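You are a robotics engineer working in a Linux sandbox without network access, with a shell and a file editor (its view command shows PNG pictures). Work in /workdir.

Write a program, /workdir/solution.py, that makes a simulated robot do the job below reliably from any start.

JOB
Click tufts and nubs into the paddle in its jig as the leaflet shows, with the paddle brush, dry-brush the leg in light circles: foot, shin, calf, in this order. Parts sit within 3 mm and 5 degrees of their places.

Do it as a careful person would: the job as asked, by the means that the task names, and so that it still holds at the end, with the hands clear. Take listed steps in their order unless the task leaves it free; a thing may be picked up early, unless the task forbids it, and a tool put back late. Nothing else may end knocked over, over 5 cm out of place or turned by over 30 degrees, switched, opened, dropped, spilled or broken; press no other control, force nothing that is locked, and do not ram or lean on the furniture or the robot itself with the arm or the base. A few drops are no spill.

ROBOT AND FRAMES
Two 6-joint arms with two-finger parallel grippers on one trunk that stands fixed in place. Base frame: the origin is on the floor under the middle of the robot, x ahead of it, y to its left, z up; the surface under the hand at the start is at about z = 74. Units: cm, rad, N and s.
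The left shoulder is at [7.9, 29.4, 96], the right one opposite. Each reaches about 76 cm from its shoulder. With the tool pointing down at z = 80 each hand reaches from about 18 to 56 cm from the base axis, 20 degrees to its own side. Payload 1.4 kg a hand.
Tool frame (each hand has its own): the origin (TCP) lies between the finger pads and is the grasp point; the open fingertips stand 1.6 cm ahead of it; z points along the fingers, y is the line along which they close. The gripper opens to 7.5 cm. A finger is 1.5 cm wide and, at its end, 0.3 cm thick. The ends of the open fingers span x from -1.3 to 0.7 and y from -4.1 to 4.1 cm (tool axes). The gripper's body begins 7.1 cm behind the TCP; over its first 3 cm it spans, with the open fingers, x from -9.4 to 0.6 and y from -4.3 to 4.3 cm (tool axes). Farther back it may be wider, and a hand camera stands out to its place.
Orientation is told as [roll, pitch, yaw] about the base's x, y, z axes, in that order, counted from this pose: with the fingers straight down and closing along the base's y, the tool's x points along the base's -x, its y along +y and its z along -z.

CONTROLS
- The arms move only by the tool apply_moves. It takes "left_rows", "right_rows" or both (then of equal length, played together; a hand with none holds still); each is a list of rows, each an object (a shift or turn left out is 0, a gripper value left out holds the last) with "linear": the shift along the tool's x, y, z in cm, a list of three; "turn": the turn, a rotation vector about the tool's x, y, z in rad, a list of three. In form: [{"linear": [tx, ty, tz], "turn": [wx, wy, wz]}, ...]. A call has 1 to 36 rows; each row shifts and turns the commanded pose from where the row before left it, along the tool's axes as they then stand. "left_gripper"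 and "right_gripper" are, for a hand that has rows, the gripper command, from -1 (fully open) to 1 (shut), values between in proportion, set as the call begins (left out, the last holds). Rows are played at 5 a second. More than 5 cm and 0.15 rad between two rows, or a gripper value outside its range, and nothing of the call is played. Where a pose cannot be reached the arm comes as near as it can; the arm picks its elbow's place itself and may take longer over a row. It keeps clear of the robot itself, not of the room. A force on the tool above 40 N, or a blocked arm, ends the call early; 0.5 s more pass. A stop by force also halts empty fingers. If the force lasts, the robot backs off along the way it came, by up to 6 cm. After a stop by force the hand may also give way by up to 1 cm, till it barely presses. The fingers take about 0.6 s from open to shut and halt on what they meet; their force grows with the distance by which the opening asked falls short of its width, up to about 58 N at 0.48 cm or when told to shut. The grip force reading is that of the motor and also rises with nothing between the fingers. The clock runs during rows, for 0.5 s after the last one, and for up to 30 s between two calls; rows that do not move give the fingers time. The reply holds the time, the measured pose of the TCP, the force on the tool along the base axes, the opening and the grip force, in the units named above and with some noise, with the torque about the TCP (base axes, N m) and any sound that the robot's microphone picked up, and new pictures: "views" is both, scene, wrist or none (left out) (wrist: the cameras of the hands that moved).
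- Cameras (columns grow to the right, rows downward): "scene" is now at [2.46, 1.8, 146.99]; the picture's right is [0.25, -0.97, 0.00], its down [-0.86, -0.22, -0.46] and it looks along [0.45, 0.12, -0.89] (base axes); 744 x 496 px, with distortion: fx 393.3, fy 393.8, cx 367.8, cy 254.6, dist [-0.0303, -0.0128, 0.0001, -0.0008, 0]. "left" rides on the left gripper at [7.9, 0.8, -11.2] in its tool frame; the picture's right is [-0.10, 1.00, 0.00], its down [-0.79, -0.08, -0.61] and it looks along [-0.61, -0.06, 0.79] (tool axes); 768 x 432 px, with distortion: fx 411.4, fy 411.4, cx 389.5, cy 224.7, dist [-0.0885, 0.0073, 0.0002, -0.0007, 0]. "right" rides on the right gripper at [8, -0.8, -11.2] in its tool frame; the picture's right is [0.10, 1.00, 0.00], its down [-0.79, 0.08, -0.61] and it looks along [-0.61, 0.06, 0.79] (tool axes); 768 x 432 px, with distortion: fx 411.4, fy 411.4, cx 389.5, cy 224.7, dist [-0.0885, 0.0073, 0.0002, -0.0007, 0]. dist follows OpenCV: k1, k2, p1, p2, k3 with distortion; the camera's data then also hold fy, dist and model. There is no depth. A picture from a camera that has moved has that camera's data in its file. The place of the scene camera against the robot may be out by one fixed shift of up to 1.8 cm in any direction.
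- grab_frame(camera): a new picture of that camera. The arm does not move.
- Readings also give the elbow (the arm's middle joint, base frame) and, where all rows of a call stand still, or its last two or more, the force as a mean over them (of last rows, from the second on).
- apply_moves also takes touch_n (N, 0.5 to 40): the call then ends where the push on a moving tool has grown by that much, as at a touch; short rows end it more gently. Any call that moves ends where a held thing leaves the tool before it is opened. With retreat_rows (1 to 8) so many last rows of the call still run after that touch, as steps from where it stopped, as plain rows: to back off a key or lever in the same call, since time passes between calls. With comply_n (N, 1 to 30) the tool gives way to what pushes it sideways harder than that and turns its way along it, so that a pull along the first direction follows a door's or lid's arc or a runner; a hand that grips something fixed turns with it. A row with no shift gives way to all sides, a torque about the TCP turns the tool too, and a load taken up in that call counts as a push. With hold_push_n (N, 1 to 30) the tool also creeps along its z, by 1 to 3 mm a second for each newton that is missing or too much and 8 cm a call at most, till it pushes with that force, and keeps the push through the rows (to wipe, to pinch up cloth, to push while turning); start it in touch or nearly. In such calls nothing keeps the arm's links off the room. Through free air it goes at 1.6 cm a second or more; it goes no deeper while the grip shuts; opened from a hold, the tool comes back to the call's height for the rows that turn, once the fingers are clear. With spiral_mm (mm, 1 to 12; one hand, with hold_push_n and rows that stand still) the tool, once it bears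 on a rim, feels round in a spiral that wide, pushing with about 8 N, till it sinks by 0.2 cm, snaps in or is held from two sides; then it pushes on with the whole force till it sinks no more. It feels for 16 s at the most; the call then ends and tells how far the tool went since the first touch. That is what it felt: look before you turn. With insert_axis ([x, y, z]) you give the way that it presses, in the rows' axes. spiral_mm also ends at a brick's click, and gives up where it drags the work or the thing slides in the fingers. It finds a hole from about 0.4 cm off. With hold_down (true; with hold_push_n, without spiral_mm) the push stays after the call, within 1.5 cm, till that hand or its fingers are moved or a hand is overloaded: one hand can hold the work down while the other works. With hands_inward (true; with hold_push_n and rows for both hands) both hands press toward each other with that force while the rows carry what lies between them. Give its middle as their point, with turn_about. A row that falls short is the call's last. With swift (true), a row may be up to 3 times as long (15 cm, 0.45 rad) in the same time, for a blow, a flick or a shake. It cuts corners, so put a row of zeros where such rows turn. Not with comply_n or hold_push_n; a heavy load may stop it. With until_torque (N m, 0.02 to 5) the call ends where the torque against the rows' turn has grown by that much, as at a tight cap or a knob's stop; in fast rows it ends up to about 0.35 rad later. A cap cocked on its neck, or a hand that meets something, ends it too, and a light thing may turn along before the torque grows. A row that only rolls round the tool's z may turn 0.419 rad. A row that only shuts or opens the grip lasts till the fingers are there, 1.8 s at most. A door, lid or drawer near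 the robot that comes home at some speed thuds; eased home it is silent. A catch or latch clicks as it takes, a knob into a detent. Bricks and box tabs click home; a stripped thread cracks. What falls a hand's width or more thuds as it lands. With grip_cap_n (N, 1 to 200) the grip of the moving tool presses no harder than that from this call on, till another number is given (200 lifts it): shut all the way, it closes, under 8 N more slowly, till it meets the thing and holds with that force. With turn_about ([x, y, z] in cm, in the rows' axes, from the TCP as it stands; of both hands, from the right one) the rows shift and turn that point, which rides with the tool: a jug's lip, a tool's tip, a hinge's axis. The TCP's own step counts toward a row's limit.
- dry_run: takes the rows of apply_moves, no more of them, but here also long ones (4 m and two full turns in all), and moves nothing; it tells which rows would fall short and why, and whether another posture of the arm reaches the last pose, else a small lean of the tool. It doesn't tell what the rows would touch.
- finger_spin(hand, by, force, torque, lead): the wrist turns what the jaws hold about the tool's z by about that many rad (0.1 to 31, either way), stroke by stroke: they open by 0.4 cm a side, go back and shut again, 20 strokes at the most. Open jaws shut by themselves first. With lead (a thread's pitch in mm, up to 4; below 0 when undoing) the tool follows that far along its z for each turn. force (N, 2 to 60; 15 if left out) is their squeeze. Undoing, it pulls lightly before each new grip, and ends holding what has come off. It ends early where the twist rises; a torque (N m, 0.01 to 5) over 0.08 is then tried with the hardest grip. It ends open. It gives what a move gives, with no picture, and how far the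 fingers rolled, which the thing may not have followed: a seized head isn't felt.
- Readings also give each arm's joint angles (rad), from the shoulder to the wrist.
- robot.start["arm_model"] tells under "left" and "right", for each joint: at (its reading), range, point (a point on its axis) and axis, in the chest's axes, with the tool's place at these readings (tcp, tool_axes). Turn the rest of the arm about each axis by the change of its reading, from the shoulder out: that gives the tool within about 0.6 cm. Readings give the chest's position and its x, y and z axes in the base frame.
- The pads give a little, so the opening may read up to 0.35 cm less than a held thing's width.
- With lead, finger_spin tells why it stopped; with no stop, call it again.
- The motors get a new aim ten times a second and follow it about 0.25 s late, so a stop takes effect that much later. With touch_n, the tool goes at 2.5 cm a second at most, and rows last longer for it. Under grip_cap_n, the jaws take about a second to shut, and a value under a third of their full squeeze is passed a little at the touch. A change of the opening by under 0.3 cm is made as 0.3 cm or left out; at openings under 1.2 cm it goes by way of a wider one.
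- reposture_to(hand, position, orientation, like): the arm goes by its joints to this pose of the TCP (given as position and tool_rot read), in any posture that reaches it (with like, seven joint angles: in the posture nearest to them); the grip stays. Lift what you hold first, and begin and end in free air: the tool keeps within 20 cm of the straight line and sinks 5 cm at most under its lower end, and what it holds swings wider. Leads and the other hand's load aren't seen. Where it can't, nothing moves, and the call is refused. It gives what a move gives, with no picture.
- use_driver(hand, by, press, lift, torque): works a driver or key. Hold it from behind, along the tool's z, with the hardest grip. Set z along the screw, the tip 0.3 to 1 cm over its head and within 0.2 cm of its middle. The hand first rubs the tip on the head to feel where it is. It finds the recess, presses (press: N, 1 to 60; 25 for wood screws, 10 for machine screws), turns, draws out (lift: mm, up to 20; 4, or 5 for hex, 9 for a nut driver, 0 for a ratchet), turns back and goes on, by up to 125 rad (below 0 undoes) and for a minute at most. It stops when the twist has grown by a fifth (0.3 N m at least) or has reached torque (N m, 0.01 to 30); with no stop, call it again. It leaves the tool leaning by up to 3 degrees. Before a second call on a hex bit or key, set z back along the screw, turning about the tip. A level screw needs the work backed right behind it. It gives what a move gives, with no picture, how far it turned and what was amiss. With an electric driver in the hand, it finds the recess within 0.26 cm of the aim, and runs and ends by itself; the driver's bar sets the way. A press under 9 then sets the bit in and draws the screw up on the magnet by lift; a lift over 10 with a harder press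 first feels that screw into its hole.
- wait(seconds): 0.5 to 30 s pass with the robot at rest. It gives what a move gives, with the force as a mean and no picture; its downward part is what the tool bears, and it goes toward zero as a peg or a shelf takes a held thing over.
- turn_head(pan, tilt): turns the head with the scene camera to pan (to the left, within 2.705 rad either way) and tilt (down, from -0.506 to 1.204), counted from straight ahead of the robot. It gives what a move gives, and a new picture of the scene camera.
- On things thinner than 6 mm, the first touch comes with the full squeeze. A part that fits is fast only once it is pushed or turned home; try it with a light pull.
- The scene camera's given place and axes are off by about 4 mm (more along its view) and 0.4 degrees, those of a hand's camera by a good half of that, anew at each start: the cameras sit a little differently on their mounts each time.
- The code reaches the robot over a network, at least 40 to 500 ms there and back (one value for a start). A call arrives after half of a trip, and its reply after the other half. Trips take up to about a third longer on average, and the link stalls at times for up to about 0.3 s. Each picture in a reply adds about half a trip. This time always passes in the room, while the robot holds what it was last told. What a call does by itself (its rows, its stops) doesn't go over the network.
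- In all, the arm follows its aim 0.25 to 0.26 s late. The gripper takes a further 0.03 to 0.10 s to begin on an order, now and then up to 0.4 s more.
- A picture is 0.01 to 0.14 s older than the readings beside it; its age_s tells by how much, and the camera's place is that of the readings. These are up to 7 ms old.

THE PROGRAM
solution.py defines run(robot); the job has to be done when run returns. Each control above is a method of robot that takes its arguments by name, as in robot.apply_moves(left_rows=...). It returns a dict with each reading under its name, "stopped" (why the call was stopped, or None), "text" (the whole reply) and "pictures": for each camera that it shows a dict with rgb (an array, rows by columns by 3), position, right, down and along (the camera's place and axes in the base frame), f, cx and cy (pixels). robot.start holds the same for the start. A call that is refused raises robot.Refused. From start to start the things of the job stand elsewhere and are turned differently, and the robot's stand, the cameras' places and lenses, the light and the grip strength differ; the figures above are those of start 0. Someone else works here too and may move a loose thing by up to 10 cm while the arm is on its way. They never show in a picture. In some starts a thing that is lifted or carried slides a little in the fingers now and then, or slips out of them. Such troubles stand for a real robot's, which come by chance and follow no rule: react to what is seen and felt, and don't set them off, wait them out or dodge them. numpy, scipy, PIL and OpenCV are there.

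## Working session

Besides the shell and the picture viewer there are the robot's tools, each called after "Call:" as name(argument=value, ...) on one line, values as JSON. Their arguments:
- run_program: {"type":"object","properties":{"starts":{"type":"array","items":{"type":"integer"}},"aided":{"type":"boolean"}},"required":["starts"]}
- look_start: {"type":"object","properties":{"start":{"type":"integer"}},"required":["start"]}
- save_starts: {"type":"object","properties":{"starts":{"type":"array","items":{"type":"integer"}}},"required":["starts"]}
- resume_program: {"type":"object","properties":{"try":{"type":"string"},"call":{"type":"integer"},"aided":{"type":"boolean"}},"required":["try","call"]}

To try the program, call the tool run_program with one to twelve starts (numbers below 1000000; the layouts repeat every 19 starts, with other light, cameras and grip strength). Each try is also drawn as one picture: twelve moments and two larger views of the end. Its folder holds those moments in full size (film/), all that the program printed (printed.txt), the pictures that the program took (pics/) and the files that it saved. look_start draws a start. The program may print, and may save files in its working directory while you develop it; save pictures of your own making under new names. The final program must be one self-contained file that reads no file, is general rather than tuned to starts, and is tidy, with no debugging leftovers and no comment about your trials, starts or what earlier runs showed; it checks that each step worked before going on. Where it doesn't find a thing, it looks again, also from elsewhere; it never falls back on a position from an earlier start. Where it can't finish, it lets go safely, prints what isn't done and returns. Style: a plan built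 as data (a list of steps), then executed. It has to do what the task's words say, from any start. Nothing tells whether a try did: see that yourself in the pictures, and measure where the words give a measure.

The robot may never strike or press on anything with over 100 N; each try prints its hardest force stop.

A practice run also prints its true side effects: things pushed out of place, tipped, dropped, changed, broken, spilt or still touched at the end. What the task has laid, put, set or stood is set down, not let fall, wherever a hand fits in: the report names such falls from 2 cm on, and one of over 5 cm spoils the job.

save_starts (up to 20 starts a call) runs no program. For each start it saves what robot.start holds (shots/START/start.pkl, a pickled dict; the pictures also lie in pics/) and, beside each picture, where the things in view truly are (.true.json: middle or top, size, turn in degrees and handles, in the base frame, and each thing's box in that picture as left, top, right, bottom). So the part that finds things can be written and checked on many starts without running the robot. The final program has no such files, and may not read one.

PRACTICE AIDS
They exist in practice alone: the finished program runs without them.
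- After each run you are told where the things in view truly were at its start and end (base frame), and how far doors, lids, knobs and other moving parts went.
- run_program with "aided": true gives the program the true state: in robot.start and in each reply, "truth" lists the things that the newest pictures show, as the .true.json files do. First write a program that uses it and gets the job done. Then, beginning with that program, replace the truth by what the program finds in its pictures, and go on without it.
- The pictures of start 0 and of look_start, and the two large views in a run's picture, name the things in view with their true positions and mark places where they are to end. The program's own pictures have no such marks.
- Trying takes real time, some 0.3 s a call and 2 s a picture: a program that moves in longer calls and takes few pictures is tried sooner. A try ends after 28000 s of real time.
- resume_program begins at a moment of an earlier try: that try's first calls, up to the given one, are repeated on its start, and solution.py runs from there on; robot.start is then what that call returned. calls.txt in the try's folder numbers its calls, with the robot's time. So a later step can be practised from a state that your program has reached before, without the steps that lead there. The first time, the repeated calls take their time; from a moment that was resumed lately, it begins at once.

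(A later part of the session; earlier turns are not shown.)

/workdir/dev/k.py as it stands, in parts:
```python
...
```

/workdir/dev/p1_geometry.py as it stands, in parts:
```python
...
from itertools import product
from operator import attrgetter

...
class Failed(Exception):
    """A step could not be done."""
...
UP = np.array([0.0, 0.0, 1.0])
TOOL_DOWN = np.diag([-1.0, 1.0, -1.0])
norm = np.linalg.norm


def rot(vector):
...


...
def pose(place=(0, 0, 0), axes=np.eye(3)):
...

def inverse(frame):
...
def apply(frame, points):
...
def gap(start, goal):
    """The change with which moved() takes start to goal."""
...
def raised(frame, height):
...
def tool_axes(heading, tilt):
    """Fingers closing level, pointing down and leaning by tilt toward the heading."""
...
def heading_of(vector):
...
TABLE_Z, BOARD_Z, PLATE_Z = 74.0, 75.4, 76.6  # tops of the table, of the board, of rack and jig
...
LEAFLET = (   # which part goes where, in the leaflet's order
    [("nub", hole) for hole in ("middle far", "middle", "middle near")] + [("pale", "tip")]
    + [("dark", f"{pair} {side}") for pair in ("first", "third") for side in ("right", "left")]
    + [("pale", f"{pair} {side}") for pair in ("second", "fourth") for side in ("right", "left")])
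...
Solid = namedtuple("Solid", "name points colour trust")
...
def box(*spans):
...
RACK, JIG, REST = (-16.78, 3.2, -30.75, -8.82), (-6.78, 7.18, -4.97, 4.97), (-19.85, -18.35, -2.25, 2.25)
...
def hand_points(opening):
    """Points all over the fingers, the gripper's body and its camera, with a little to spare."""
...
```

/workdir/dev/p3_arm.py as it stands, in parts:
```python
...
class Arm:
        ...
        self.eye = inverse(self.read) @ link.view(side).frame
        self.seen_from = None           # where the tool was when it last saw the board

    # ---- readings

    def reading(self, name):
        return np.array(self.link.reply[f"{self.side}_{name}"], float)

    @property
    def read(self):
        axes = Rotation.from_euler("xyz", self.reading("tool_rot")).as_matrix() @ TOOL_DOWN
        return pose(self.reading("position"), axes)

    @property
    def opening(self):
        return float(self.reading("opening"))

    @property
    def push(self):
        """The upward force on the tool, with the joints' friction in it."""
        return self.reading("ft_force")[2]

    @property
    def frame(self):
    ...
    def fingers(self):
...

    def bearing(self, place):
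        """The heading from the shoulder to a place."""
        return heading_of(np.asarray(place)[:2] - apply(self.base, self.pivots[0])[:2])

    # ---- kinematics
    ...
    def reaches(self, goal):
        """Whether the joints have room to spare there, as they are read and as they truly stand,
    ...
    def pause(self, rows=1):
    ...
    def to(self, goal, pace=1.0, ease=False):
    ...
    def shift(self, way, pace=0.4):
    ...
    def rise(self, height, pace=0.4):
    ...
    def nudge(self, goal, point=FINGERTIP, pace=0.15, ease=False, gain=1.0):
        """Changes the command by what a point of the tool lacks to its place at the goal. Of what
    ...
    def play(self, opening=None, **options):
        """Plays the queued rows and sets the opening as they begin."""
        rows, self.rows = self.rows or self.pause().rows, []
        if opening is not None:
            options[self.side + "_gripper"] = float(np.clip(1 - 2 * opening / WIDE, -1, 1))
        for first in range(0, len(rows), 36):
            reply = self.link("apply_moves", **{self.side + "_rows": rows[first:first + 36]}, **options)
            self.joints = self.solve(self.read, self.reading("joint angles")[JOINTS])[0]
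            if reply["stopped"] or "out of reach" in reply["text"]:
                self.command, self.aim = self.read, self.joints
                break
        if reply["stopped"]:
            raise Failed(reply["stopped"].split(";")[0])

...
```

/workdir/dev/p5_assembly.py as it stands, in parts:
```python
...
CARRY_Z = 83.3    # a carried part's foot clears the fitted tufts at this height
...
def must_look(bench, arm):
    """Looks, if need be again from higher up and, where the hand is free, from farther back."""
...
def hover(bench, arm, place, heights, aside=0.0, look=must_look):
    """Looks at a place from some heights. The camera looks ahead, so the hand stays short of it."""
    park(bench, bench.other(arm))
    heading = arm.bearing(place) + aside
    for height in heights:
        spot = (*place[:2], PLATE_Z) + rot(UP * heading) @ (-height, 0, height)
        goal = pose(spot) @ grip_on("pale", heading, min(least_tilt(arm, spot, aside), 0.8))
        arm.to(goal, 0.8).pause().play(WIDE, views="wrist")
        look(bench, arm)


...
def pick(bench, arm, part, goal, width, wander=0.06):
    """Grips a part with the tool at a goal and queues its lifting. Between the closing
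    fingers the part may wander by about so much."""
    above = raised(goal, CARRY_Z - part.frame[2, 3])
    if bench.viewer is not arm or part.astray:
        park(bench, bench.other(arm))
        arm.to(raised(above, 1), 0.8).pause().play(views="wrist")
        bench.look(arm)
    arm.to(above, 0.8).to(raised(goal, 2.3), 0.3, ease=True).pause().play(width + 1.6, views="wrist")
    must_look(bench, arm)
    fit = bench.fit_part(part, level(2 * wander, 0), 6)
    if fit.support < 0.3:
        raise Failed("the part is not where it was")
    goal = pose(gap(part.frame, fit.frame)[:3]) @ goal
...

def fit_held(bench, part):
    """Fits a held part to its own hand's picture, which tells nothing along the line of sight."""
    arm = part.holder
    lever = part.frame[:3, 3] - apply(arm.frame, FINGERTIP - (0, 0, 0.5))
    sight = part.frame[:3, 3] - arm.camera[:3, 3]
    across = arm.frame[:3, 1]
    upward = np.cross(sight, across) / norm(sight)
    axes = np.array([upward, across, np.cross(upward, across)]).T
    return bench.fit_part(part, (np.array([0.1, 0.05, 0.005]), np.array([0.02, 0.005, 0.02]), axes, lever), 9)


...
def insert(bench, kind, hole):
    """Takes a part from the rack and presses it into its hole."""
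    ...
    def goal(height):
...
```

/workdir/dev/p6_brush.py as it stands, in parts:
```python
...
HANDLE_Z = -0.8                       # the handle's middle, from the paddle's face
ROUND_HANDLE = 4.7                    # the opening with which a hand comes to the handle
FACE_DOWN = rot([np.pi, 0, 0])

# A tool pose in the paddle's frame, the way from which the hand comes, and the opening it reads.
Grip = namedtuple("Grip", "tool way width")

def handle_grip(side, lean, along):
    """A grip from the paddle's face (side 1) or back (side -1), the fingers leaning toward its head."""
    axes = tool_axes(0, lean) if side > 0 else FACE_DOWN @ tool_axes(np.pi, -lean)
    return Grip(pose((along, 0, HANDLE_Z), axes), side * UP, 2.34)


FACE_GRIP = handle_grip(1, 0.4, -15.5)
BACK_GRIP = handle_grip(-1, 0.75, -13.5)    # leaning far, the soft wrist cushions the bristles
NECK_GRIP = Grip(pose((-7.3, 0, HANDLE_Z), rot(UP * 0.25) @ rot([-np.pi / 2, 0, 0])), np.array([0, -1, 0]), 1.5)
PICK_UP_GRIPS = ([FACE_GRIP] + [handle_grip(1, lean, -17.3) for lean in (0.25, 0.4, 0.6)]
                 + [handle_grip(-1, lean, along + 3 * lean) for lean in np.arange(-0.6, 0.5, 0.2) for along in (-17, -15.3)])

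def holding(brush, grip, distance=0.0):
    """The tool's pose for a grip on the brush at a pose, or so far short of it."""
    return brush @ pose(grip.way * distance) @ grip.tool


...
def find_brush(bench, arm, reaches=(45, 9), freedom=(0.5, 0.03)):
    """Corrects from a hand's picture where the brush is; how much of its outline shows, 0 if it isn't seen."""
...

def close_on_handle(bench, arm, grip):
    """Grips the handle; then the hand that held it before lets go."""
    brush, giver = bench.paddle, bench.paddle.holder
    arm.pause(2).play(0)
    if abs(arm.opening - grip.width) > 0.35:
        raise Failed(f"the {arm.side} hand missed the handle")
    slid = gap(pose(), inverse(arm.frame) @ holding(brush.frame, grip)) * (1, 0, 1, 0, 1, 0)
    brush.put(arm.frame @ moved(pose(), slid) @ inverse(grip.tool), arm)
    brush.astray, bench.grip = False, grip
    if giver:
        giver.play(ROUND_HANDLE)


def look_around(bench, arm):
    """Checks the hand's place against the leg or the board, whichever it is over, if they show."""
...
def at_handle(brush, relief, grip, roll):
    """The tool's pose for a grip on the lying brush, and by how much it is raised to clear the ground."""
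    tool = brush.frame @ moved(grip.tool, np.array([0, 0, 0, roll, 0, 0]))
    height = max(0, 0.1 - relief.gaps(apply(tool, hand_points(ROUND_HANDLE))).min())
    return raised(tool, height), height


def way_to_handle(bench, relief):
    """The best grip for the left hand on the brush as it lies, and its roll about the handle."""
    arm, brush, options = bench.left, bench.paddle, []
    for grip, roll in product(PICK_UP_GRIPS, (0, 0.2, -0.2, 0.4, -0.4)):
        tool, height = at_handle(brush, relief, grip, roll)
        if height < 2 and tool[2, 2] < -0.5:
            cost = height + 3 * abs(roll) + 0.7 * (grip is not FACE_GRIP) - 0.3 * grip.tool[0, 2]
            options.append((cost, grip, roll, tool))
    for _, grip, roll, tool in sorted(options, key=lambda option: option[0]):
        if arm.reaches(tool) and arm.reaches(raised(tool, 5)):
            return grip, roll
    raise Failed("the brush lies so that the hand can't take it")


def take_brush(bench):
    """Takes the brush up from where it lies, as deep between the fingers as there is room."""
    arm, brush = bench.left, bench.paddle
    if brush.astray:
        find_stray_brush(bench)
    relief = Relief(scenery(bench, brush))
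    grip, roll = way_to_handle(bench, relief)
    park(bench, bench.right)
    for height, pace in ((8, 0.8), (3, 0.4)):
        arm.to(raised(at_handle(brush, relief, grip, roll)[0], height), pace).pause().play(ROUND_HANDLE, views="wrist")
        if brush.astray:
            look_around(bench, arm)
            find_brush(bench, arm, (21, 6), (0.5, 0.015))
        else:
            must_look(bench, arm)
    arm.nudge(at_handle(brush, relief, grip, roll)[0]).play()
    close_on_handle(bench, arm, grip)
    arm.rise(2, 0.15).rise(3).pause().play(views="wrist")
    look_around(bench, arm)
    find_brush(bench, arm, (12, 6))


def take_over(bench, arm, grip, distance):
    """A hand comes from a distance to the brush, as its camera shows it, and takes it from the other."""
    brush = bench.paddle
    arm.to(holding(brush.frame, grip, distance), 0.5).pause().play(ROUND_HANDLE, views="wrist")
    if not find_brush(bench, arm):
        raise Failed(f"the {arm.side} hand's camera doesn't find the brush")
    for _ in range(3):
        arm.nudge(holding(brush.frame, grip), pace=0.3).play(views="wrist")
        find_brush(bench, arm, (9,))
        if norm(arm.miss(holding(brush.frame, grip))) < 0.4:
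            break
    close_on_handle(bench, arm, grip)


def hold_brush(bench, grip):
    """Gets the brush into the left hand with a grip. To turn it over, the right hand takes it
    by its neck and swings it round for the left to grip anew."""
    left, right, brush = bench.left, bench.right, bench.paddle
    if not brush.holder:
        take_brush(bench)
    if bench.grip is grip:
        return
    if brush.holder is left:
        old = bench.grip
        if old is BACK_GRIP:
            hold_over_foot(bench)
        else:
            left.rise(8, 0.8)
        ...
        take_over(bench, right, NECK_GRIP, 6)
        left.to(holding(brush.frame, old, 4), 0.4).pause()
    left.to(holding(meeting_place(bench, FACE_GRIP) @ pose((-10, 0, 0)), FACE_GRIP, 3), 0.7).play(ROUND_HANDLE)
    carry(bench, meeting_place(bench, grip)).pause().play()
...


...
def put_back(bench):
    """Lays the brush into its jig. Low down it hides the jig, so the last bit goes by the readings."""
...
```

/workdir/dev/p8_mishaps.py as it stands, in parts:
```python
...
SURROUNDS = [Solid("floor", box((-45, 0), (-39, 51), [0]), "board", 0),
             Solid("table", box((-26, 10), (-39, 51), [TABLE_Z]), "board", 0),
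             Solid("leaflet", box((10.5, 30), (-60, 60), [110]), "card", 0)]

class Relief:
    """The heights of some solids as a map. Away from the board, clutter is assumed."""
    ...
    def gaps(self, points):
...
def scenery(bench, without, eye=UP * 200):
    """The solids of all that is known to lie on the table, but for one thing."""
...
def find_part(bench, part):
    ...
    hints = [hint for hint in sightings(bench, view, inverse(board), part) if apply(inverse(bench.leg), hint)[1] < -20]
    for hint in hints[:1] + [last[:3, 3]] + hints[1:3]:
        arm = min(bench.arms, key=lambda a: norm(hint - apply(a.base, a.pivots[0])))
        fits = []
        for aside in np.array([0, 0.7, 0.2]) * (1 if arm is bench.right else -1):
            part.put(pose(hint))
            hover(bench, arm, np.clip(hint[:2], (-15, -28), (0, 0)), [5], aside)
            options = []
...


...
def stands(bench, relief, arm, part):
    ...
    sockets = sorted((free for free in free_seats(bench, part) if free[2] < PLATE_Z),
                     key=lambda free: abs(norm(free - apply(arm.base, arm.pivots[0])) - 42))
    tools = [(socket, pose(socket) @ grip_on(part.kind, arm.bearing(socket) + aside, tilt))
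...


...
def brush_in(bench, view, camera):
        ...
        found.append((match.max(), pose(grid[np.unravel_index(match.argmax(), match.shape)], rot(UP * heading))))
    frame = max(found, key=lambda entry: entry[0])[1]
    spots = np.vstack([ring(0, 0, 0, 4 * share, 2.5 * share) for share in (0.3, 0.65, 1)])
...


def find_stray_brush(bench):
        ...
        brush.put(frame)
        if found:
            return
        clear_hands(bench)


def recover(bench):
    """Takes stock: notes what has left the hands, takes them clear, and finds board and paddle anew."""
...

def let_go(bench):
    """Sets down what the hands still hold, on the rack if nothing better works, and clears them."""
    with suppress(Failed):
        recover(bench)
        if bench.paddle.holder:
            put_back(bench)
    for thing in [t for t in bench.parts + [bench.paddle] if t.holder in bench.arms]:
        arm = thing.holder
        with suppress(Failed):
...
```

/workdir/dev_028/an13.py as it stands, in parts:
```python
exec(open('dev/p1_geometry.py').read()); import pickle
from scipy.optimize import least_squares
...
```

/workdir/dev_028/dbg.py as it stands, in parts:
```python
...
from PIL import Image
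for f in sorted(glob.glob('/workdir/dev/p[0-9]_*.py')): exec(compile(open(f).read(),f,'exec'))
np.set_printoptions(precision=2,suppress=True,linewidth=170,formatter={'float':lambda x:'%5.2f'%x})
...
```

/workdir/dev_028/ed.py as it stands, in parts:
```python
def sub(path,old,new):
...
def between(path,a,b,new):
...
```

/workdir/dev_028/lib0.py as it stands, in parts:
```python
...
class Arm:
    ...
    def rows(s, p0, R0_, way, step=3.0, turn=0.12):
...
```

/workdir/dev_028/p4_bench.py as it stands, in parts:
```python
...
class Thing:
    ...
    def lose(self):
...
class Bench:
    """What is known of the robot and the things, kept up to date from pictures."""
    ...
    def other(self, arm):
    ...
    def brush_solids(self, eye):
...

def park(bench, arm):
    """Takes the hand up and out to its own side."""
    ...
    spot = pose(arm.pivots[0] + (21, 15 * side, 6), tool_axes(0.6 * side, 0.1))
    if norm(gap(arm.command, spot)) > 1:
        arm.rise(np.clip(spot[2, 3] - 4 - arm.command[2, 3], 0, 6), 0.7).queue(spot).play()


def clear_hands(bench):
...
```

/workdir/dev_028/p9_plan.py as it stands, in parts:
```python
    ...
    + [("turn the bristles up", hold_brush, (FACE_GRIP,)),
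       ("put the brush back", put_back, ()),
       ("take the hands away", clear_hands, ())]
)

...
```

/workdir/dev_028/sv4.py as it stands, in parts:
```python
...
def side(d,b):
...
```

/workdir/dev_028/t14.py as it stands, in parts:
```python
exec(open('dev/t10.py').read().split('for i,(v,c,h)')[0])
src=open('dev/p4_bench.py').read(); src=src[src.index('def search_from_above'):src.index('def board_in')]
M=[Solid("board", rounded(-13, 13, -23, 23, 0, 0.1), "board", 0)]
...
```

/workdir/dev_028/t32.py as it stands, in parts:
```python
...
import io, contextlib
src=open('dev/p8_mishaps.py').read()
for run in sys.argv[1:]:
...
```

```bash
cd /workdir; python3 dev/k.py 031_start54 200 219 -v | cut -c1-260 | grep -v "^#2\(09\|10\|11\|12\)"; python3 dev/replay.py 3 0.6 full 031_start54:203,204,205 >/dev/null; python3 - <<'E'
from PIL import Image; import glob
a=Image.open('/workdir/v/a.png'); W,H=a.size
fs=[sorted(glob.glob('/workdir/runs/031_start54/pics/*scene.png'))[5],sorted(glob.glob('/workdir/runs/031_start39/pics/*scene.png'))[-3],sorted(glob.glob('/workdir/runs/031_start48/pics/*scene.png'))[-1]]
o=Image.new('RGB',(W,H+307)); o.paste(a,(0,0))
for i,f in enumerate(fs): o.paste(Image.open(f).resize((460,307)),(460*i,H))
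o.save('/workdir/v/a.png')
E
```

```text
#200 R1 o5.71 F[-2.0, 2.2, -1.2]
#201 turn_head
201 == hold
201 TAKE_BRUSH
201 FIND_STRAY_BRUSH
#202 turn_head HEAD [-24.00 -6.00 78.20] -1.75 1.0
#203 L10 o7.50 F[16.0, -4.1, 23.0] fix[.38 .05 .20] tip [-33.61 4.43 90.38] sup .87 .79 .78 .79 .79 .79 .79 .16 .27 TRUTH [34.5, 21.8, 76.5] 23 [73.8, 79.2] dir [-.14 -.99 -.03] mine [-21.91 1.50 76.66] 24.3 [-.13 -.99 -.04] WAY True -15.5 .4 -.2
#204 L15 o4.71 F[-2.9, -1.8, -.8] fix[-.23 .03 -.16] tip [-20.83 9.44 83.53] sup .87 BRUSH True .88 [-.16 -.04 -.08 -.98 -.68 .02] TRUTH [34.5, 21.8, 76.5] 23 [73.8, 79.2] dir [-.14 -.99 -.03] mine [-21.92 1.65 76.60] 23.3 [-.14 -.99 -.03]
#205 L4 o4.71 F[.4, .6, 1.3] fix[-.01 -.07 .03] tip [-20.90 9.44 78.49] sup .93 BRUSH True .9 [.11 -.00 -.10 -.28 -.38 .10] TRUTH [34.5, 21.8, 76.5] 23 [73.8, 79.2] dir [-.14 -.99 -.03] mine [-21.91 1.54 76.52] 23.0 [-.14 -.99 -.02] miss [.40 -.11 -3.22]
#206 L6 o4.71 F[-.2, .2, 1.6] TRUTH [34.5, 21.8, 76.5] 23 [73.8, 79.2] dir [-.14 -.99 -.03] mine [-21.91 1.54 76.52] 23.0 [-.14 -.99 -.02]
#207 L2 o2.74 F[-2.6, .0, 2.0] stops so far: 1, the hardest at 40 N | stopped in row 1 (left hand): the force on t
207 PRINT  stopped in row 1 (left hand): the force on the tool passed its limit at 40 N (the readings are from after the stop). RECOVER
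#208 L1 o3.74 F[1.5, 1.9, .5] stops so far: 1, the hardest at 40 N
212 == hold
212 TAKE_BRUSH
212 FIND_STRAY_BRUSH
#213 turn_head stops so far: 1, the hardest at 40 N HEAD [-26.00 -6.00 78.20] -1.83 1.0
#214 L11 o7.50 F[6.5, -.4, 9.0] left hand out of reach, approached as far as the arm can: row 9 (row 9: the arm wo fix[.08 .05 .02] tip [-33.43 8.61 91.10] sup .85 .78 .78 .79 .78 .78 .22 .15 .17 TRUTH [33.4, 21.7, 76.0] 19 [73.0, 79.1] dir [-.23 -.97 -.09] mi
#215 L17 o4.71 F[-2.7, -1.8, .8] stops so far: 1, the hardest at 40 N fix[-.05 .01 .03] tip [-20.78 9.36 83.40] sup .93 BRUSH True .87 [-.07 -.03 -.05 -.82 -.43 .21] TRUTH [33.4, 21.7, 76.0] 19 [73.0, 79.1] dir [-.23 -.97 -.09] mine [-23.07 1.53 76.09] 19.1 [-
#216 L4 o4.71 F[-.2, -1.4, 1.8] stops so far: 1, the hardest at 40 N fix[-.45 .42 .25] tip [-21.38 9.82 78.81] sup .87 BRUSH True .83 [-.32 -.35 .28 -.21 -.16 .30] TRUTH [33.4, 21.7, 76.0] 19 [73.0, 79.1] dir [-.23 -.97 -.09] mine [-23.40 1.92 76.28] 18.8 [-.2
#217 L7 o4.68 F[-4.8, 2.3, 16.0] stops so far: 1, the hardest at 40 N TRUTH [33.4, 21.7, 76.0] 19 [73.0, 79.1] dir [-.23 -.97 -.09] mine [-23.40 1.92 76.28] 18.8 [-.22 -.97 -.07]
#218 L2 o3.58 F[-3.6, 1.8, 4.7] stops so far: 2, the hardest at 40 N | stopped in row 1 (left hand): the force on t
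218 PRINT  stopped in row 1 (left hand): the force on the tool passed its limit at 40 N (the readings are from after the stop).
218 LET_GO RECOVER
#219 L1 o4.54 F[-1.5, -1.0, 1.1] heard: thud | stops so far: 2, the hardest at 40 N
```

View /workdir/v/a.png

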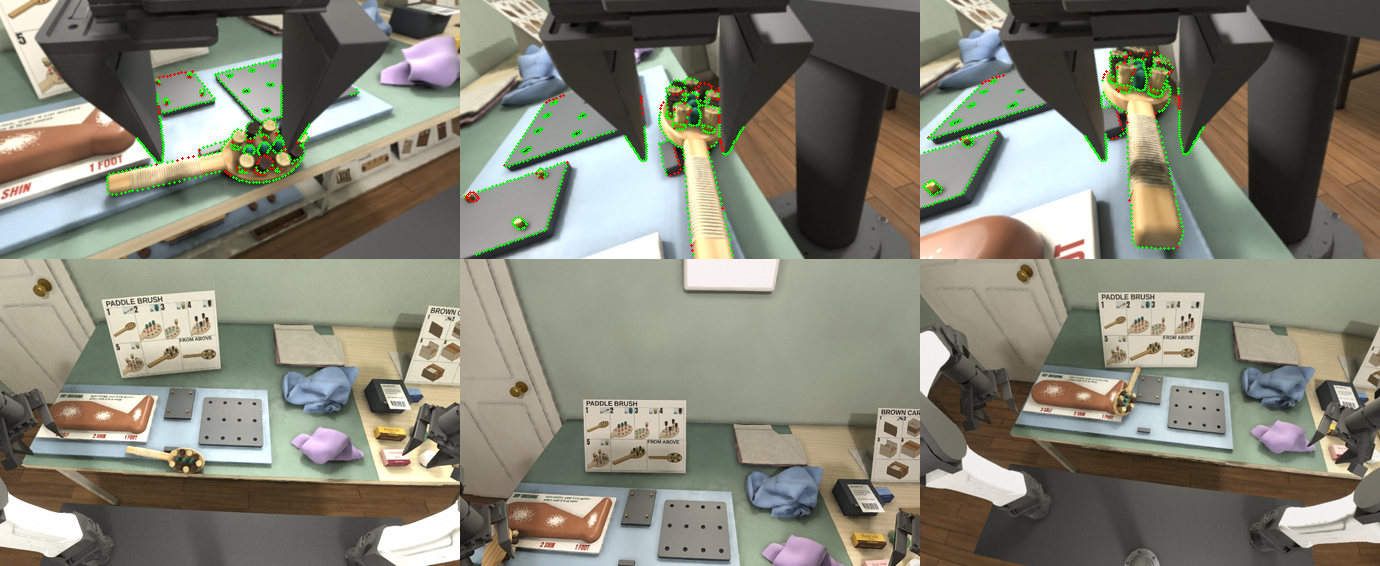

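```bash
cd /workdir; cp -r dev dev_031 2>/dev/null; cat dev/ed.py; cat dev/an41.py; cat dev/mock.py | head -40; cat dev/e9.py
```

```text
def sub(path,old,new):
    t=open('/workdir/dev/'+path).read(); assert t.count(old)==1,(t.count(old),old[:60]); open('/workdir/dev/'+path,'w').write(t.replace(old,new))
def between(path,a,b,new):
    t=open('/workdir/dev/'+path).read(); assert t.count(a)==1,(t.count(a),a); i=t.index(a); j=t.index(b,i+len(a)) if b else len(t); open('/workdir/dev/'+path,'w').write(t[:i]+new+t[j:])
import io,contextlib
find_stray_brush=lambda b:None; look_around=lambda *a:True
def rest(x,y,h,side):
    F=pose((x,y,90),rot(UP*h)@(np.eye(3) if side>0 else FACE_DOWN))@pose((7,0,0)); b.paddle.put(F); b.paddle.astray=True
    R=Relief(scenery(b,b.paddle)); best=None
    for p in np.arange(-.4,.41,.02):
        G=F@pose((-3,0,0),rot([0,p,0]))@pose((3,0,0)); b.paddle.put(G); P=np.vstack([s.points for s in b.brush_solids(UP*200)])
        G=raised(G,-R.gaps(P).min()); z=apply(G,(-4,0,0))[2]
        if best is None or z<best[0]: best=z,G
    b.paddle.put(best[1]); return R
if sys.argv[4]=='map':
    take_brush(b); print(b.grip is FACE_GRIP); park(b,b.left)
    for side in (1,-1):
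        for x,y in ((-7,-8),(-7,2),(-7,12),(-7,25),(-7,38)):
            row=''
            for h in np.arange(-3,3.1,.5):
                R=rest(x,y,h,side)
                try: g,r=way_to_handle(b,R); row+=' %4.1f/%1d/%3.1f'%(np.arcsin(g.tool[0,2]),abs(r)*10,at_handle(b.paddle,R,g,r)[1])
                except Failed: row+='     -     '
            print(side,y,row)
else:
    for a in sys.argv[4:]:
        print(a)
        with contextlib.redirect_stdout(io.StringIO()):
            for arm in b.arms: park(b,arm)
        rest(*map(float,a.split(','))); hold_brush(b,BACK_GRIP)
"""kinematic dry run of the brush steps: no pictures; prints clearances. usage: mock.py cx cy"""
import sys; sys.path.insert(0,'/workdir/dev'); from replay import *
exec(open('/workdir/solution.py').read())
from scipy.spatial import cKDTree
class M:
    class Refused(Exception): pass
    def __init__(s): s.start=dict(load('010_start0')[0][2]); s.start.pop('truth',0); s.r=dict(s.start); s.rows=0
    def apply_moves(s,**k):
        side='left' if 'left_rows' in k else 'right'; a=getattr(b,side); T=a.read; o=b.other(a); keep=a.joints
        if side+'_gripper' in k: s.r[side+'_opening']=max(3.75*(1-k[side+'_gripper']),2.34 if side=='left' else 1.5); b.link.reply[side+'_opening']=s.r[side+'_opening']
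        lo=far=mg=hh=bh=99; xm=-99
        for row in k[side+'_rows']:
            T=T@moved(pose(),np.r_[row['linear'],row.get('turn',[0,0,0])]); a.joints=a.solve(T,a.joints)[0]
            P=np.vstack([x.points[::3] for x in b.brush_solids(UP*200)]); H=hand(a)
            mine=np.vstack([H,P]) if b.paddle.holder is a else H
            lo=min(lo,mine[:,2].min()); xm=max(xm,mine[:,0].max()); mg=min(mg,(a.joints-a.limits[:,0]).min(),(a.limits[:,1]-a.joints).min())
            hh=min(hh,cKDTree(hand(o)).query(H)[0].min())
            if b.paddle.holder: bh=min(bh,cKDTree(hand(b.other(b.paddle.holder))).query(P)[0].min())
        s.rows+=len(k[side+'_rows'])
        print('  %s rows %d low %.1f xmax %.1f margin %.2f hands %.1f brush-other %.1f'%(side,len(k[side+'_rows']),lo,xm,mg,hh,bh),a.joints)
        s.r[side+'_position']=T[:3,3]; s.r[side+'_tool_rot']=Rotation.from_matrix(T[:3,:3]@TOOL_DOWN).as_euler('xyz'); s.r[side+'_joint angles']=np.insert(a.joints,2,0); s.r['text']=''
        return dict(s.r)
def hand(a):
    P=[]; S=np.linspace((0,1),(1,0),11); K=np.kron(np.kron(S,S),S)
    for s in (-1,1): P.append(K@np.array([(x,s*(a.opening/2+y),z) for z,bk,fr,t in ((1.5,-.57,.62,.28),(-5.6,-9.4,.9,2.7)) for x in (bk,fr) for y in (0,t)]))
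    P+=[K@box((-9.4,1),(-4.3,4.3),(-6.6,-11)),K@box((6.5,9.8),(-2,2),(-13,-10))]
    return apply(a.frame,np.vstack(P))
b=Bench(M()); C=list(map(float,sys.argv[1:3]))
for a in b.arms: a.base=pose((-C[0],-C[1],0))
Bench.look=lambda *a:True; find_brush=look_at_leg=lambda *a:True
assume(b); b.leg=pose((-6.9,29,SKIN_Z))
for a in b.arms: park(b,a)
exec(sys.argv[3])

PLAN=PLAN[:1]+[("assume",assume,())]+PLAN[1:4]+PLAN[17:]
```

```bash
cd /workdir; cat > /tmp/ed1.py <<'E'
import sys; sys.path.insert(0,'/workdir/dev')
from ed import *
P='p6_brush.py'
between(P,'# A tool pose in the paddle\'s frame, the way','def handle_grip','''# A tool pose in the paddle's frame, the way from which the hand comes, the opening it reads, and
# whether the hand is the wrong way round, so that the grip serves only to turn the lying brush.
Grip = namedtuple("Grip", "tool way width backward", defaults=[False])


''')
between(P,'def handle_grip','FACE_GRIP = ','''def handle_grip(side, lean, along, backward=False):
    """A grip from the paddle's face (side 1) or back (side -1), the fingers leaning toward its head."""
    axes = tool_axes(0, lean) if side > 0 else FACE_DOWN @ tool_axes(np.pi, -lean)
    return Grip(pose((along, 0, HANDLE_Z), axes @ rot(UP * np.pi * backward)), side * UP, 2.34, backward)


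''')
between(P,'PICK_UP_GRIPS = ','def holding','''LEANS = np.arange(-0.6, 0.5, 0.2)
PICK_UP_GRIPS = ([FACE_GRIP] + [handle_grip(1, lean, -17.3) for lean in (0.25, 0.4, 0.6)]
                 + [handle_grip(-1, lean, along + 3 * lean) for lean in LEANS for along in (-17, -15.3)]
                 + [handle_grip(*grip, backward=True) for grip in product((1, -1), LEANS, (-10, -14))])


''')
sub(P,'''def close_on_handle(''','''def find_swung_brush(bench, arm):
    """Finds the brush in the other hand, however it has swung between the fingers."""
    brush, gripped, fits = bench.paddle, bench.paddle.offset, []
    for swing in sorted(np.linspace(-0.9, 0.9, 13), key=abs):
        brush.offset = pose(axes=rot([0, swing, 0])) @ gripped
        fits.append((find_brush(bench, arm, (90, 21, 9), (0.5, 0.05)), brush.offset))
    found, brush.offset = max(fits, key=first)
    return found


def close_on_handle(''')
sub(P,'''    height = max(0, 0.1 - relief.gaps(apply(tool, hand_points(ROUND_HANDLE))).min())
''','''    height = max(0, 0.1 - relief.gaps(apply(tool, CLOSING_HAND)).min())
''')
sub(P,'''FACE_DOWN = rot([np.pi, 0, 0])
''','''CLOSING_HAND = np.vstack([hand_points(ROUND_HANDLE), hand_points(1.5)])
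FACE_DOWN = rot([np.pi, 0, 0])
FREE_SPOTS = ((-12, -14), (-7, -14), (-12, 11), (-6, 12))   # level ground for the paddle's head
''')
sub(P,'''            cost = height + 3 * abs(roll) + 0.7 * (grip is not FACE_GRIP) - 0.3 * grip.tool[0, 2]
''','''            cost = height + 3 * abs(roll) + 0.7 * (grip is not FACE_GRIP) + grip.backward - 0.3 * grip.tool[0, 2]
''')
between(P,'def take_over(','    for _ in range(3):\n        arm.nudge','''def lay_brush_down(bench):
    """Lays the held brush on a free spot, turned to suit the left hand as far as the wrist allows."""
    brush, arm = bench.paddle, bench.paddle.holder
    relief, options = Relief(scenery(bench, brush)), []
    points = np.vstack([solid.points for solid in bench.brush_solids(UP)] + [apply(arm.frame, CLOSING_HAND)])
    for spot, turn, flip, roll in product(FREE_SPOTS, np.arange(-3, 3.1, 0.25), (0, np.pi), (0, -0.5)):
        frame = pose((*spot, 0), rot(UP * (bench.left.bearing(spot) + turn)) @ rot([0, flip, 0]) @ rot([roll, 0, 0]))
        frame = raised(frame, -relief.gaps(apply(frame @ inverse(brush.frame), points)).min())
        options.append((abs(turn) + relief.gaps(frame[None, :3, 3])[0], frame @ inverse(brush.offset)))
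    for _, tool in sorted(options, key=first):
        if arm.reaches(tool) and arm.reaches(raised(tool, 8)):
            break
    else:
        raise Failed("there is no place for the brush")
    arm.rise(3).to(raised(tool, 8), 0.6).pause().to(raised(tool, 3), 0.3).pause().play(views="wrist")
    look_around(bench, arm)
    arm.nudge(tool).play()
    brush.lose()
    arm.play(ROUND_HANDLE)
    arm.shift(-6 * arm.frame[:3, 2]).play()


def take_over(bench, arm, grip, distance):
    """A hand comes from a distance to the brush, as its camera shows it, and takes it from the other."""
    brush, found = bench.paddle, True
    for _ in range(4):
        spot = holding(brush.frame, grip, distance if found else distance + 7)
        arm.to(spot, 0.5).pause().play(ROUND_HANDLE, views="wrist")
        found = find_brush(bench, arm) > 0.6 or find_swung_brush(bench, arm)
        if found and norm(gap(spot, holding(brush.frame, grip, distance))[:3]) < 1.5:
            break
    else:
        raise Failed(f"the {arm.side} hand's camera doesn't find the brush")
''')
sub(P,'''    if not brush.holder:
        take_brush(bench)
    if bench.grip is grip:
''','''    for _ in range(3):
        if not brush.holder:
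            take_brush(bench)
        if not bench.grip.backward:
            break
        lay_brush_down(bench)
    else:
        raise Failed("the brush doesn't come to lie the right way round")
    if bench.grip is grip:
''')
sub(P,'''        left.to(holding(brush.frame, old, 4), 0.4).pause()
''','''        left.shift(4 * brush.frame[:3, :3] @ old.way).pause()
''')
sub('p1_geometry.py','from operator import attrgetter','from operator import attrgetter, itemgetter')
sub('p1_geometry.py','norm = np.linalg.norm\n','norm = np.linalg.norm\nfirst = itemgetter(0)\n')
import glob,re
for f in glob.glob('/workdir/dev/p[0-9]_*.py'):
    t=open(f).read(); t=t.replace('key=lambda entry: entry[0]','key=first').replace('key=lambda option: option[0]','key=first'); open(f,'w').write(t)
sub('p3_arm.py','''        for first in range(0, len(rows), 36):
            reply = self.link("apply_moves", **{self.side + "_rows": rows[first:first + 36]}, **options)''','''        for done in range(0, len(rows), 36):
            reply = self.link("apply_moves", **{self.side + "_rows": rows[done:done + 36]}, **options)''')
between('p4_bench.py','def park(','    if norm(gap(arm.command, spot))','''def park(bench, arm, aside=0.6):
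    """Takes the hand up and out to its own side."""
    heading = aside * np.sign(arm.pivots[0, 1])
    spot = pose(arm.pivots[0] + rot(UP * heading) @ (26, 0, 6), tool_axes(heading, 0.1))
''')
P='p5_assembly.py'
sub(P,'''    heading = arm.bearing(place) + aside
    for height in heights:
        spot = (*place[:2], PLATE_Z) + rot(UP * heading) @ (-height, 0, height)
''','''    heading, room = arm.bearing(place) + aside, norm(place[:2] - arm.shoulder[:2]) - 24
    for height in heights:
        spot = (*place[:2], PLATE_Z) + rot(UP * heading) @ (-min(height, room), 0, height)
''')
sub('p3_arm.py','''    def bearing(self, place):
        """The heading from the shoulder to a place."""
        return heading_of(np.asarray(place)[:2] - apply(self.base, self.pivots[0])[:2])
''','''    @property
    def shoulder(self):
        return apply(self.base, self.pivots[0])

    def bearing(self, place):
        """The heading from the shoulder to a place."""
        return heading_of(place[:2] - self.shoulder[:2])
''')
sub(P,'''    above = raised(goal, CARRY_Z - part.frame[2, 3])
    if bench.viewer''','''    above = raised(goal, CARRY_Z - part.frame[2, 3])
    look = must_look if goal[0, 3] < JIG[1] else Bench.look     # beyond the jig, little of the board shows
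    if bench.viewer''')
t=open('/workdir/dev/'+P).read(); i=t.index('    look = must_look if goal')+30; j=t.index('def fit_held'); t=t[:i]+t[i:j].replace('must_look(bench, arm)','look(bench, arm)')+t[j:]; open('/workdir/dev/'+P,'w').write(t)
P='p8_mishaps.py'
sub(P,'''             Solid("table", box((-26, 10), (-39, 51), [TABLE_Z]), "board", 0),
             Solid("leaflet", box((10.5, 30), (-60, 60), [110]), "card", 0)]''','''             Solid("table", box((-26, 24), (-38, 51), [TABLE_Z]), "board", 0),
             Solid("leaflet", np.vstack([box((9.5, 30), [32], [110]), box((15.5, 30), [-14], [110])]), "card", 0)]''')
sub(P,'''    for hint in hints[:1] + [last[:3, 3]] + hints[1:3]:
        arm = min(bench.arms, key=lambda a: norm(hint - apply(a.base, a.pivots[0])))
''','''    missed_there = any(norm(gap(tool, last)[:3]) < 3 for tool in bench.grips_tried)
    hints.insert(3 if missed_there else 1, last[:3, 3])
    for hint in hints[:4]:
        arm = min(bench.arms, key=lambda a: norm(hint - a.shoulder))
''')
sub(P,'np.clip(hint[:2], (-15, -28), (0, 0))','np.clip(hint[:2], (-15, -28), (3, 0))')
sub(P,'abs(norm(free - apply(arm.base, arm.pivots[0])) - 42)','abs(norm(free - arm.shoulder) - 42)')
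sub(P,'''        if found:
            return
        clear_hands(bench)
''','''        if found:
            return
        park(bench, arm, 1.2)
''')
sub(P,'''def let_go(bench):
    """Sets down what the hands still hold, on the rack if nothing better works, and clears them."""
    with suppress(Failed):
        recover(bench)
        if bench.paddle.holder:
            put_back(bench)
''','''def let_go(bench):
    """Sets down what the hands still hold, on the rack if nothing better works, and clears them."""
    for set_down in (put_back, lay_brush_down):
        with suppress(Failed):
            recover(bench)
            if bench.paddle.holder:
                set_down(bench)
''')
sub('p9_plan.py','''       ("put the brush back", put_back, ()),
''','''       ("put the brush back", put_back, ()),
       ("make sure that all parts are still in", click_in, LEAFLET[-1]),
''')
E
python3 /tmp/ed1.py; grep -n "\bfirst\b" dev/p[0-9]*.py | grep -v "key=first" | cut -c1-150; dev/build.sh dev/r0.py; sed -i "s|row+=' %4.1f/%1d/%3.1f'%(np.arcsin(g.tool\[0,2\]),|row+=' %4.1f%s%1d/%3.1f'%(np.arcsin(g.tool[0,2]),'B' if g.backward else '/',|" dev/an41.py; time python3 dev/mock.py 46.4 15.3 "exec(open('dev/an41.py').read())" map | grep -v "^  "
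```

```text
dev/p1_geometry.py:28:first = itemgetter(0)
dev/p1_geometry.py:89:    "first left": (3.55, 1.84), "first right": (3.55, -1.84),
dev/p1_geometry.py:96:    + [("dark", f"{pair} {side}") for pair in ("first", "third") for side in ("right", "left")]
dev/p2_vision.py:42:        """Paints solids (camera frame, hindmost first): who owns each pixel, and their hulls."""
dev/p4_bench.py:146:    """The level pose at which a sketch (solids, lowest first) best matches the picture."""
dev/p8_mishaps.py:227:    leaning the other; where there is no room for that, it first lays the part down elsewhere."""
1963 solution.py
True
1 -8   0.0B0/0.8  0.0B0/0.7  0.4/0/0.0  0.4/0/0.8  0.4/0/0.0  0.4/0/0.0  0.4/0/0.8  0.4/0/0.8  0.4/0/0.8  0.0B0/0.5  0.0B0/0.5  0.0B0/0.3  0.0B0/0.7
1 2   0.2B0/0.0 -0.4B0/0.7  0.4/0/0.9  0.4/0/0.6  0.4/0/0.9  0.4/0/0.2  0.4/0/0.0  0.4/0/0.2  0.4/0/0.0  0.4B0/0.0  0.2B0/0.0  0.0B0/0.0  0.0B0/0.7
1 12   0.0B0/0.6 -0.6B0/0.0  0.0B0/0.6  0.4/0/0.0  0.4/0/0.7  0.6/0/0.0  0.4/0/0.1  0.4/0/0.0  0.4/0/0.0  0.4/2/0.0  0.4B0/0.0  0.0B0/0.7  0.0B0/0.5
1 25   0.0B0/0.0  0.0B0/0.7  0.0B0/0.7  0.0B0/0.7  0.4/0/0.8  0.6/0/0.0  0.4/0/0.0  0.6/0/0.0  0.4/0/0.8  0.4/0/0.8  0.0B0/0.7  0.2B0/0.0 -0.2B0/0.0
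1 38  -0.2B0/0.0  0.0B0/0.7  0.0B0/0.7  0.0B0/0.5  0.4/0/0.8  0.4/0/0.0  0.4/0/0.0  0.6/0/0.1  0.4/0/0.8  0.4/0/0.0  0.4/0/0.8  0.0B0/0.7  0.0B0/0.0
-1 -8  -0.2/0/0.4  0.2/0/0.0  0.4/0/0.0  0.4/0/0.0  0.4B0/0.0  0.4B0/0.0  0.4B0/0.0  0.4/0/0.0  0.4/0/0.1 -0.2/0/0.0 -0.2/0/0.0 -0.2/0/0.0 -0.2/0/0.0
-1 2   0.0/0/0.3  0.2/0/1.2  0.4/0/0.6  0.4/0/0.4  0.4B0/0.0  0.4B0/0.0  0.4B0/0.0  0.4/0/0.0  0.4/0/0.0  0.2/0/0.0 -0.2/0/0.0 -0.2/0/0.4  0.0/0/0.3
-1 12  -0.6/0/0.0 -0.4/0/0.0  0.2/0/1.2  0.0/0/0.7  0.4/0/0.0  0.4B0/0.0  0.4B0/0.0  0.4/2/0.0  0.2/0/0.0  0.4/0/0.0  0.0/0/0.2 -0.2/0/0.0 -0.6/0/0.0
-1 25      -      -0.2/2/0.0  0.0/0/0.0  0.4/0/0.0  0.4/0/0.0  0.0/2/0.0  0.4B0/0.0  0.4B0/0.0  0.4/2/0.0  0.4/0/0.0  0.4/0/0.0 -0.4/0/0.0     -     
-1 38  -0.4/0/0.0 -0.4/0/0.0 -0.2/0/0.0 -0.2/0/0.4  0.4/0/0.0 -0.2/0/0.0  0.4B0/0.0  0.4B0/0.0  0.4B0/0.0  0.4/0/0.1  0.4/0/0.0 -0.4/2/0.0 -0.6/2/0.0
real	0m22.951s
user	0m22.573s
sys	0m0.072s
```

```bash
cd /workdir; grep -c "lay_brush_down\|find_swung_brush" dev/p6_brush.py dev/p8_mishaps.py; time python3 dev/mock.py 46.4 15.3 "exec(open('dev/an41.py').read().replace('hold_brush(b,BACK_GRIP)','take_brush(b); lay_brush_down(b); print(\"laid\",b.paddle.frame[:3,3],b.paddle.frame[:3,0],b.paddle.frame[2,2]); take_brush(b); print(\"backward\",b.grip.backward); b.paddle.lose()'))" -7,2,3,1 -7,12,-0.5,-1 -7,25,-2.5,1 2>&1 | cut -c1-140
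```

```text
dev/p6_brush.py:4
dev/p8_mishaps.py:1
  left rows 7 low 96.4 xmax -3.2 margin 0.18 hands 19.0 brush-other 99.0 [-0.60 0.03 1.79 1.23 1.57 -0.00]
  right rows 9 low 96.4 xmax -5.4 margin 0.16 hands 43.4 brush-other 99.0 [-0.60 0.03 1.79 1.23 1.57 0.00]
-7,2,3,1
  left rows 11 low 84.6 xmax 6.0 margin 0.35 hands 52.8 brush-other 99.0 [0.33 0.68 1.39 1.07 1.57 0.18]
  left rows 4 low 79.6 xmax 6.0 margin 0.52 hands 53.0 brush-other 99.0 [0.33 0.75 1.48 0.91 1.57 0.18]
  left rows 6 low 76.6 xmax 6.0 margin 0.64 hands 53.8 brush-other 99.0 [0.33 0.80 1.52 0.82 1.57 0.18]
  left rows 2 low 76.6 xmax 5.9 margin 0.71 hands 54.4 brush-other 99.0 [0.33 0.80 1.52 0.82 1.57 0.18]
  left rows 6 low 77.2 xmax 6.1 margin 0.56 hands 53.3 brush-other 56.2 [0.33 0.72 1.45 0.98 1.57 0.18]
  left rows 36 low 83.0 xmax 6.1 margin 0.17 hands 52.8 brush-other 51.8 [-0.37 -0.11 2.47 0.78 1.57 1.89]
  left rows 2 low 82.1 xmax -7.0 margin 0.17 hands 64.1 brush-other 62.7 [-0.37 -0.08 2.50 0.71 1.57 1.89]
  left rows 6 low 79.1 xmax -7.0 margin 0.17 hands 64.2 brush-other 62.8 [-0.37 0.02 2.57 0.55 1.57 1.89]
  left rows 1 low 79.2 xmax -10.6 margin 0.17 hands 64.5 brush-other 99.0 [-0.37 0.02 2.57 0.55 1.57 1.89]
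  left rows 4 low 80.7 xmax -10.6 margin 0.17 hands 63.9 brush-other 99.0 [-0.37 -0.15 2.43 0.86 1.57 1.89]
laid [-12.00 11.00 80.77] [0.64 -0.77 -0.00] 0.9999999982849025
  left rows 31 low 85.1 xmax -11.6 margin 0.28 hands 61.9 brush-other 99.0 [-0.54 -0.24 2.42 0.89 1.18 -1.40]
  left rows 4 low 81.3 xmax -13.9 margin 0.50 hands 68.2 brush-other 99.0 [-0.54 -0.12 2.56 0.64 1.18 -1.40]
  left rows 6 low 78.3 xmax -13.9 margin 0.43 hands 69.0 brush-other 99.0 [-0.54 -0.02 2.62 0.47 1.18 -1.40]
  left rows 2 low 78.3 xmax -14.7 margin 0.43 hands 70.1 brush-other 99.0 [-0.54 -0.02 2.62 0.47 1.18 -1.40]
  left rows 6 low 79.0 xmax -7.0 margin 0.45 hands 69.1 brush-other 62.1 [-0.54 -0.17 2.51 0.74 1.18 -1.40]
backward False
-7,12,-0.5,-1
  left rows 13 low 87.6 xmax -3.4 margin 0.38 hands 61.5 brush-other 99.0 [-0.07 -0.12 2.37 0.35 1.25 -0.48]
  left rows 4 low 82.6 xmax -3.4 margin 0.57 hands 61.6 brush-other 99.0 [-0.07 -0.00 2.49 0.11 1.25 -0.48]
  left rows 6 low 79.6 xmax -3.4 margin 0.51 hands 62.1 brush-other 99.0 [-0.07 0.10 2.54 -0.04 1.25 -0.48]
  left rows 2 low 79.6 xmax -3.9 margin 0.51 hands 63.3 brush-other 99.0 [-0.07 0.10 2.54 -0.04 1.25 -0.48]
  left rows 6 low 78.9 xmax 4.7 margin 0.52 hands 62.6 brush-other 62.0 [-0.07 -0.06 2.44 0.21 1.25 -0.48]
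  left rows 30 low 82.2 xmax 5.3 margin 0.21 hands 41.6 brush-other 47.1 [0.56 0.22 2.09 0.95 1.96 1.85]
  left rows 6 low 79.2 xmax -7.7 margin 0.21 hands 42.6 brush-other 48.8 [0.56 0.28 2.15 0.82 1.96 1.85]
  left rows 1 low 80.9 xmax -8.3 margin 0.21 hands 43.2 brush-other 99.0 [0.56 0.28 2.15 0.82 1.96 1.85]
  left rows 4 low 82.3 xmax -8.4 margin 0.13 hands 39.8 brush-other 99.0 [0.64 0.21 1.99 1.08 1.95 1.93]
laid [-12.00 11.00 81.72] [0.30 0.95 -0.00] -0.9999999970682631
  left rows 31 low 86.3 xmax -6.1 margin 0.24 hands 36.7 brush-other 99.0 [0.95 0.45 1.71 1.23 1.89 -0.89]
  left rows 4 low 83.9 xmax -12.4 margin 0.36 hands 37.0 brush-other 99.0 [0.95 0.52 1.81 1.06 1.89 -0.89]
  left rows 6 low 80.9 xmax -12.4 margin 0.50 hands 38.1 brush-other 99.0 [0.95 0.59 1.85 0.96 1.89 -0.89]
  left rows 2 low 80.9 xmax -13.2 margin 0.58 hands 38.9 brush-other 99.0 [0.95 0.59 1.85 0.96 1.89 -0.89]
  left rows 6 low 79.8 xmax -7.8 margin 0.41 hands 37.4 brush-other 48.0 [0.95 0.49 1.77 1.13 1.89 -0.89]
backward False
-7,25,-2.5,1
  left rows 6 low 87.3 xmax 6.0 margin 0.36 hands 73.0 brush-other 99.0 [-0.36 0.61 1.39 1.14 1.57 0.28]
  left rows 4 low 82.3 xmax 6.0 margin 0.45 hands 73.4 brush-other 99.0 [-0.36 0.67 1.50 0.97 1.57 0.28]
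  left rows 6 low 79.3 xmax 6.0 margin 0.59 hands 73.7 brush-other 99.0 [-0.36 0.72 1.55 0.87 1.57 0.28]
  left rows 2 low 79.3 xmax 5.5 margin 0.66 hands 74.0 brush-other 99.0 [-0.36 0.72 1.55 0.87 1.57 0.28]
  left rows 6 low 79.8 xmax 5.5 margin 0.50 hands 73.5 brush-other 71.8 [-0.36 0.64 1.46 1.04 1.57 0.28]
  left rows 29 low 82.1 xmax 5.5 margin 0.17 hands 63.7 brush-other 60.8 [-0.37 -0.08 2.50 0.71 1.57 1.89]
  left rows 6 low 79.1 xmax -7.0 margin 0.17 hands 64.2 brush-other 62.8 [-0.37 0.02 2.57 0.55 1.57 1.89]
  left rows 1 low 79.2 xmax -10.6 margin 0.17 hands 64.5 brush-other 99.0 [-0.37 0.02 2.57 0.55 1.57 1.89]
  left rows 4 low 80.7 xmax -10.6 margin 0.17 hands 63.9 brush-other 99.0 [-0.37 -0.15 2.43 0.86 1.57 1.89]
laid [-12.00 11.00 80.77] [0.64 -0.77 0.00] 0.9999999985378528
  left rows 31 low 85.1 xmax -11.6 margin 0.28 hands 61.9 brush-other 99.0 [-0.54 -0.24 2.42 0.89 1.18 -1.40]
  left rows 4 low 81.3 xmax -13.9 margin 0.50 hands 68.2 brush-other 99.0 [-0.54 -0.12 2.56 0.64 1.18 -1.40]
  left rows 6 low 78.3 xmax -13.9 margin 0.43 hands 69.0 brush-other 99.0 [-0.54 -0.01 2.62 0.47 1.18 -1.40]
  left rows 2 low 78.3 xmax -14.7 margin 0.43 hands 70.1 brush-other 99.0 [-0.54 -0.01 2.62 0.47 1.18 -1.40]
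  left rows 6 low 79.0 xmax -7.0 margin 0.45 hands 69.1 brush-other 62.1 [-0.54 -0.17 2.51 0.74 1.18 -1.40]
backward False
real	0m20.328s
user	0m20.227s
sys	0m0.091s
```

```bash
cd /workdir; for c in "56.4 5.3" "51.4 25.3" "56.4 20.3"; do echo $c; python3 dev/mock.py $c "exec(open('dev/an41.py').read().replace('rest(*map(float,a.split(\',\'))); hold_brush(b,BACK_GRIP)','rest(*map(float,a.split(\',\')))\n        try: take_brush(b); b.grip.backward or print(\"plain\"); lay_brush_down(b); print(\"laid\",b.paddle.frame[:3,3],b.paddle.frame[:3,0],b.paddle.frame[2,2]); take_brush(b); print(\"backward\",b.grip.backward)\n        except Failed as e: print(e)\n        b.paddle.lose()'))" -7,2,3,1 -7,12,-0.4,-1 -7,-12,2.4,1 -7,-12,-.7,-1 2>&1 | grep -v "^  " | tr '\n' ' ' | sed 's/ -7,/\n-7,/g'; echo; done
```

```text
56.4 5.3
-7,2,3,1 laid [-6.00 12.00 80.77] [0.56 0.83 0.00] 0.9999999995133291 backward False
-7,12,-0.4,-1 laid [-12.00 11.00 81.72] [0.50 0.87 -0.00] -0.9999999987247756 backward False
-7,-12,2.4,1 laid [-12.00 11.00 80.77] [0.62 0.79 -0.00] 0.9999999998608698 backward False
-7,-12,-.7,-1 laid [-12.00 11.00 81.72] [0.50 0.87 0.00] -0.9999999998660948 backward False 
51.4 25.3
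-7,2,3,1 laid [-12.00 11.00 79.75] [-0.58 0.82 -0.00] 0.8775988837572131 backward True
-7,12,-0.4,-1 laid [-12.00 11.00 81.72] [-0.01 1.00 -0.00] -0.9999999992745098 backward False
-7,-12,2.4,1 laid [-12.00 11.00 79.75] [-0.58 0.82 0.00] 0.8775839188324137 backward True
-7,-12,-.7,-1 laid [-12.00 11.00 81.72] [0.36 -0.93 -0.00] -0.9999999999804537 backward False 
56.4 20.3
-7,2,3,1 laid [-12.00 11.00 80.77] [0.57 -0.82 -0.00] 0.9999999992998391 backward False
-7,12,-0.4,-1 laid [-12.00 11.00 81.72] [0.14 0.99 0.00] -0.9999999987911045 backward False
-7,-12,2.4,1 laid [-12.00 11.00 80.77] [0.57 -0.82 -0.00] 0.9999999997782062 backward False
-7,-12,-.7,-1 laid [-12.00 11.00 81.73] [0.21 -0.98 0.00] -0.9999999996688065 backward False 
```

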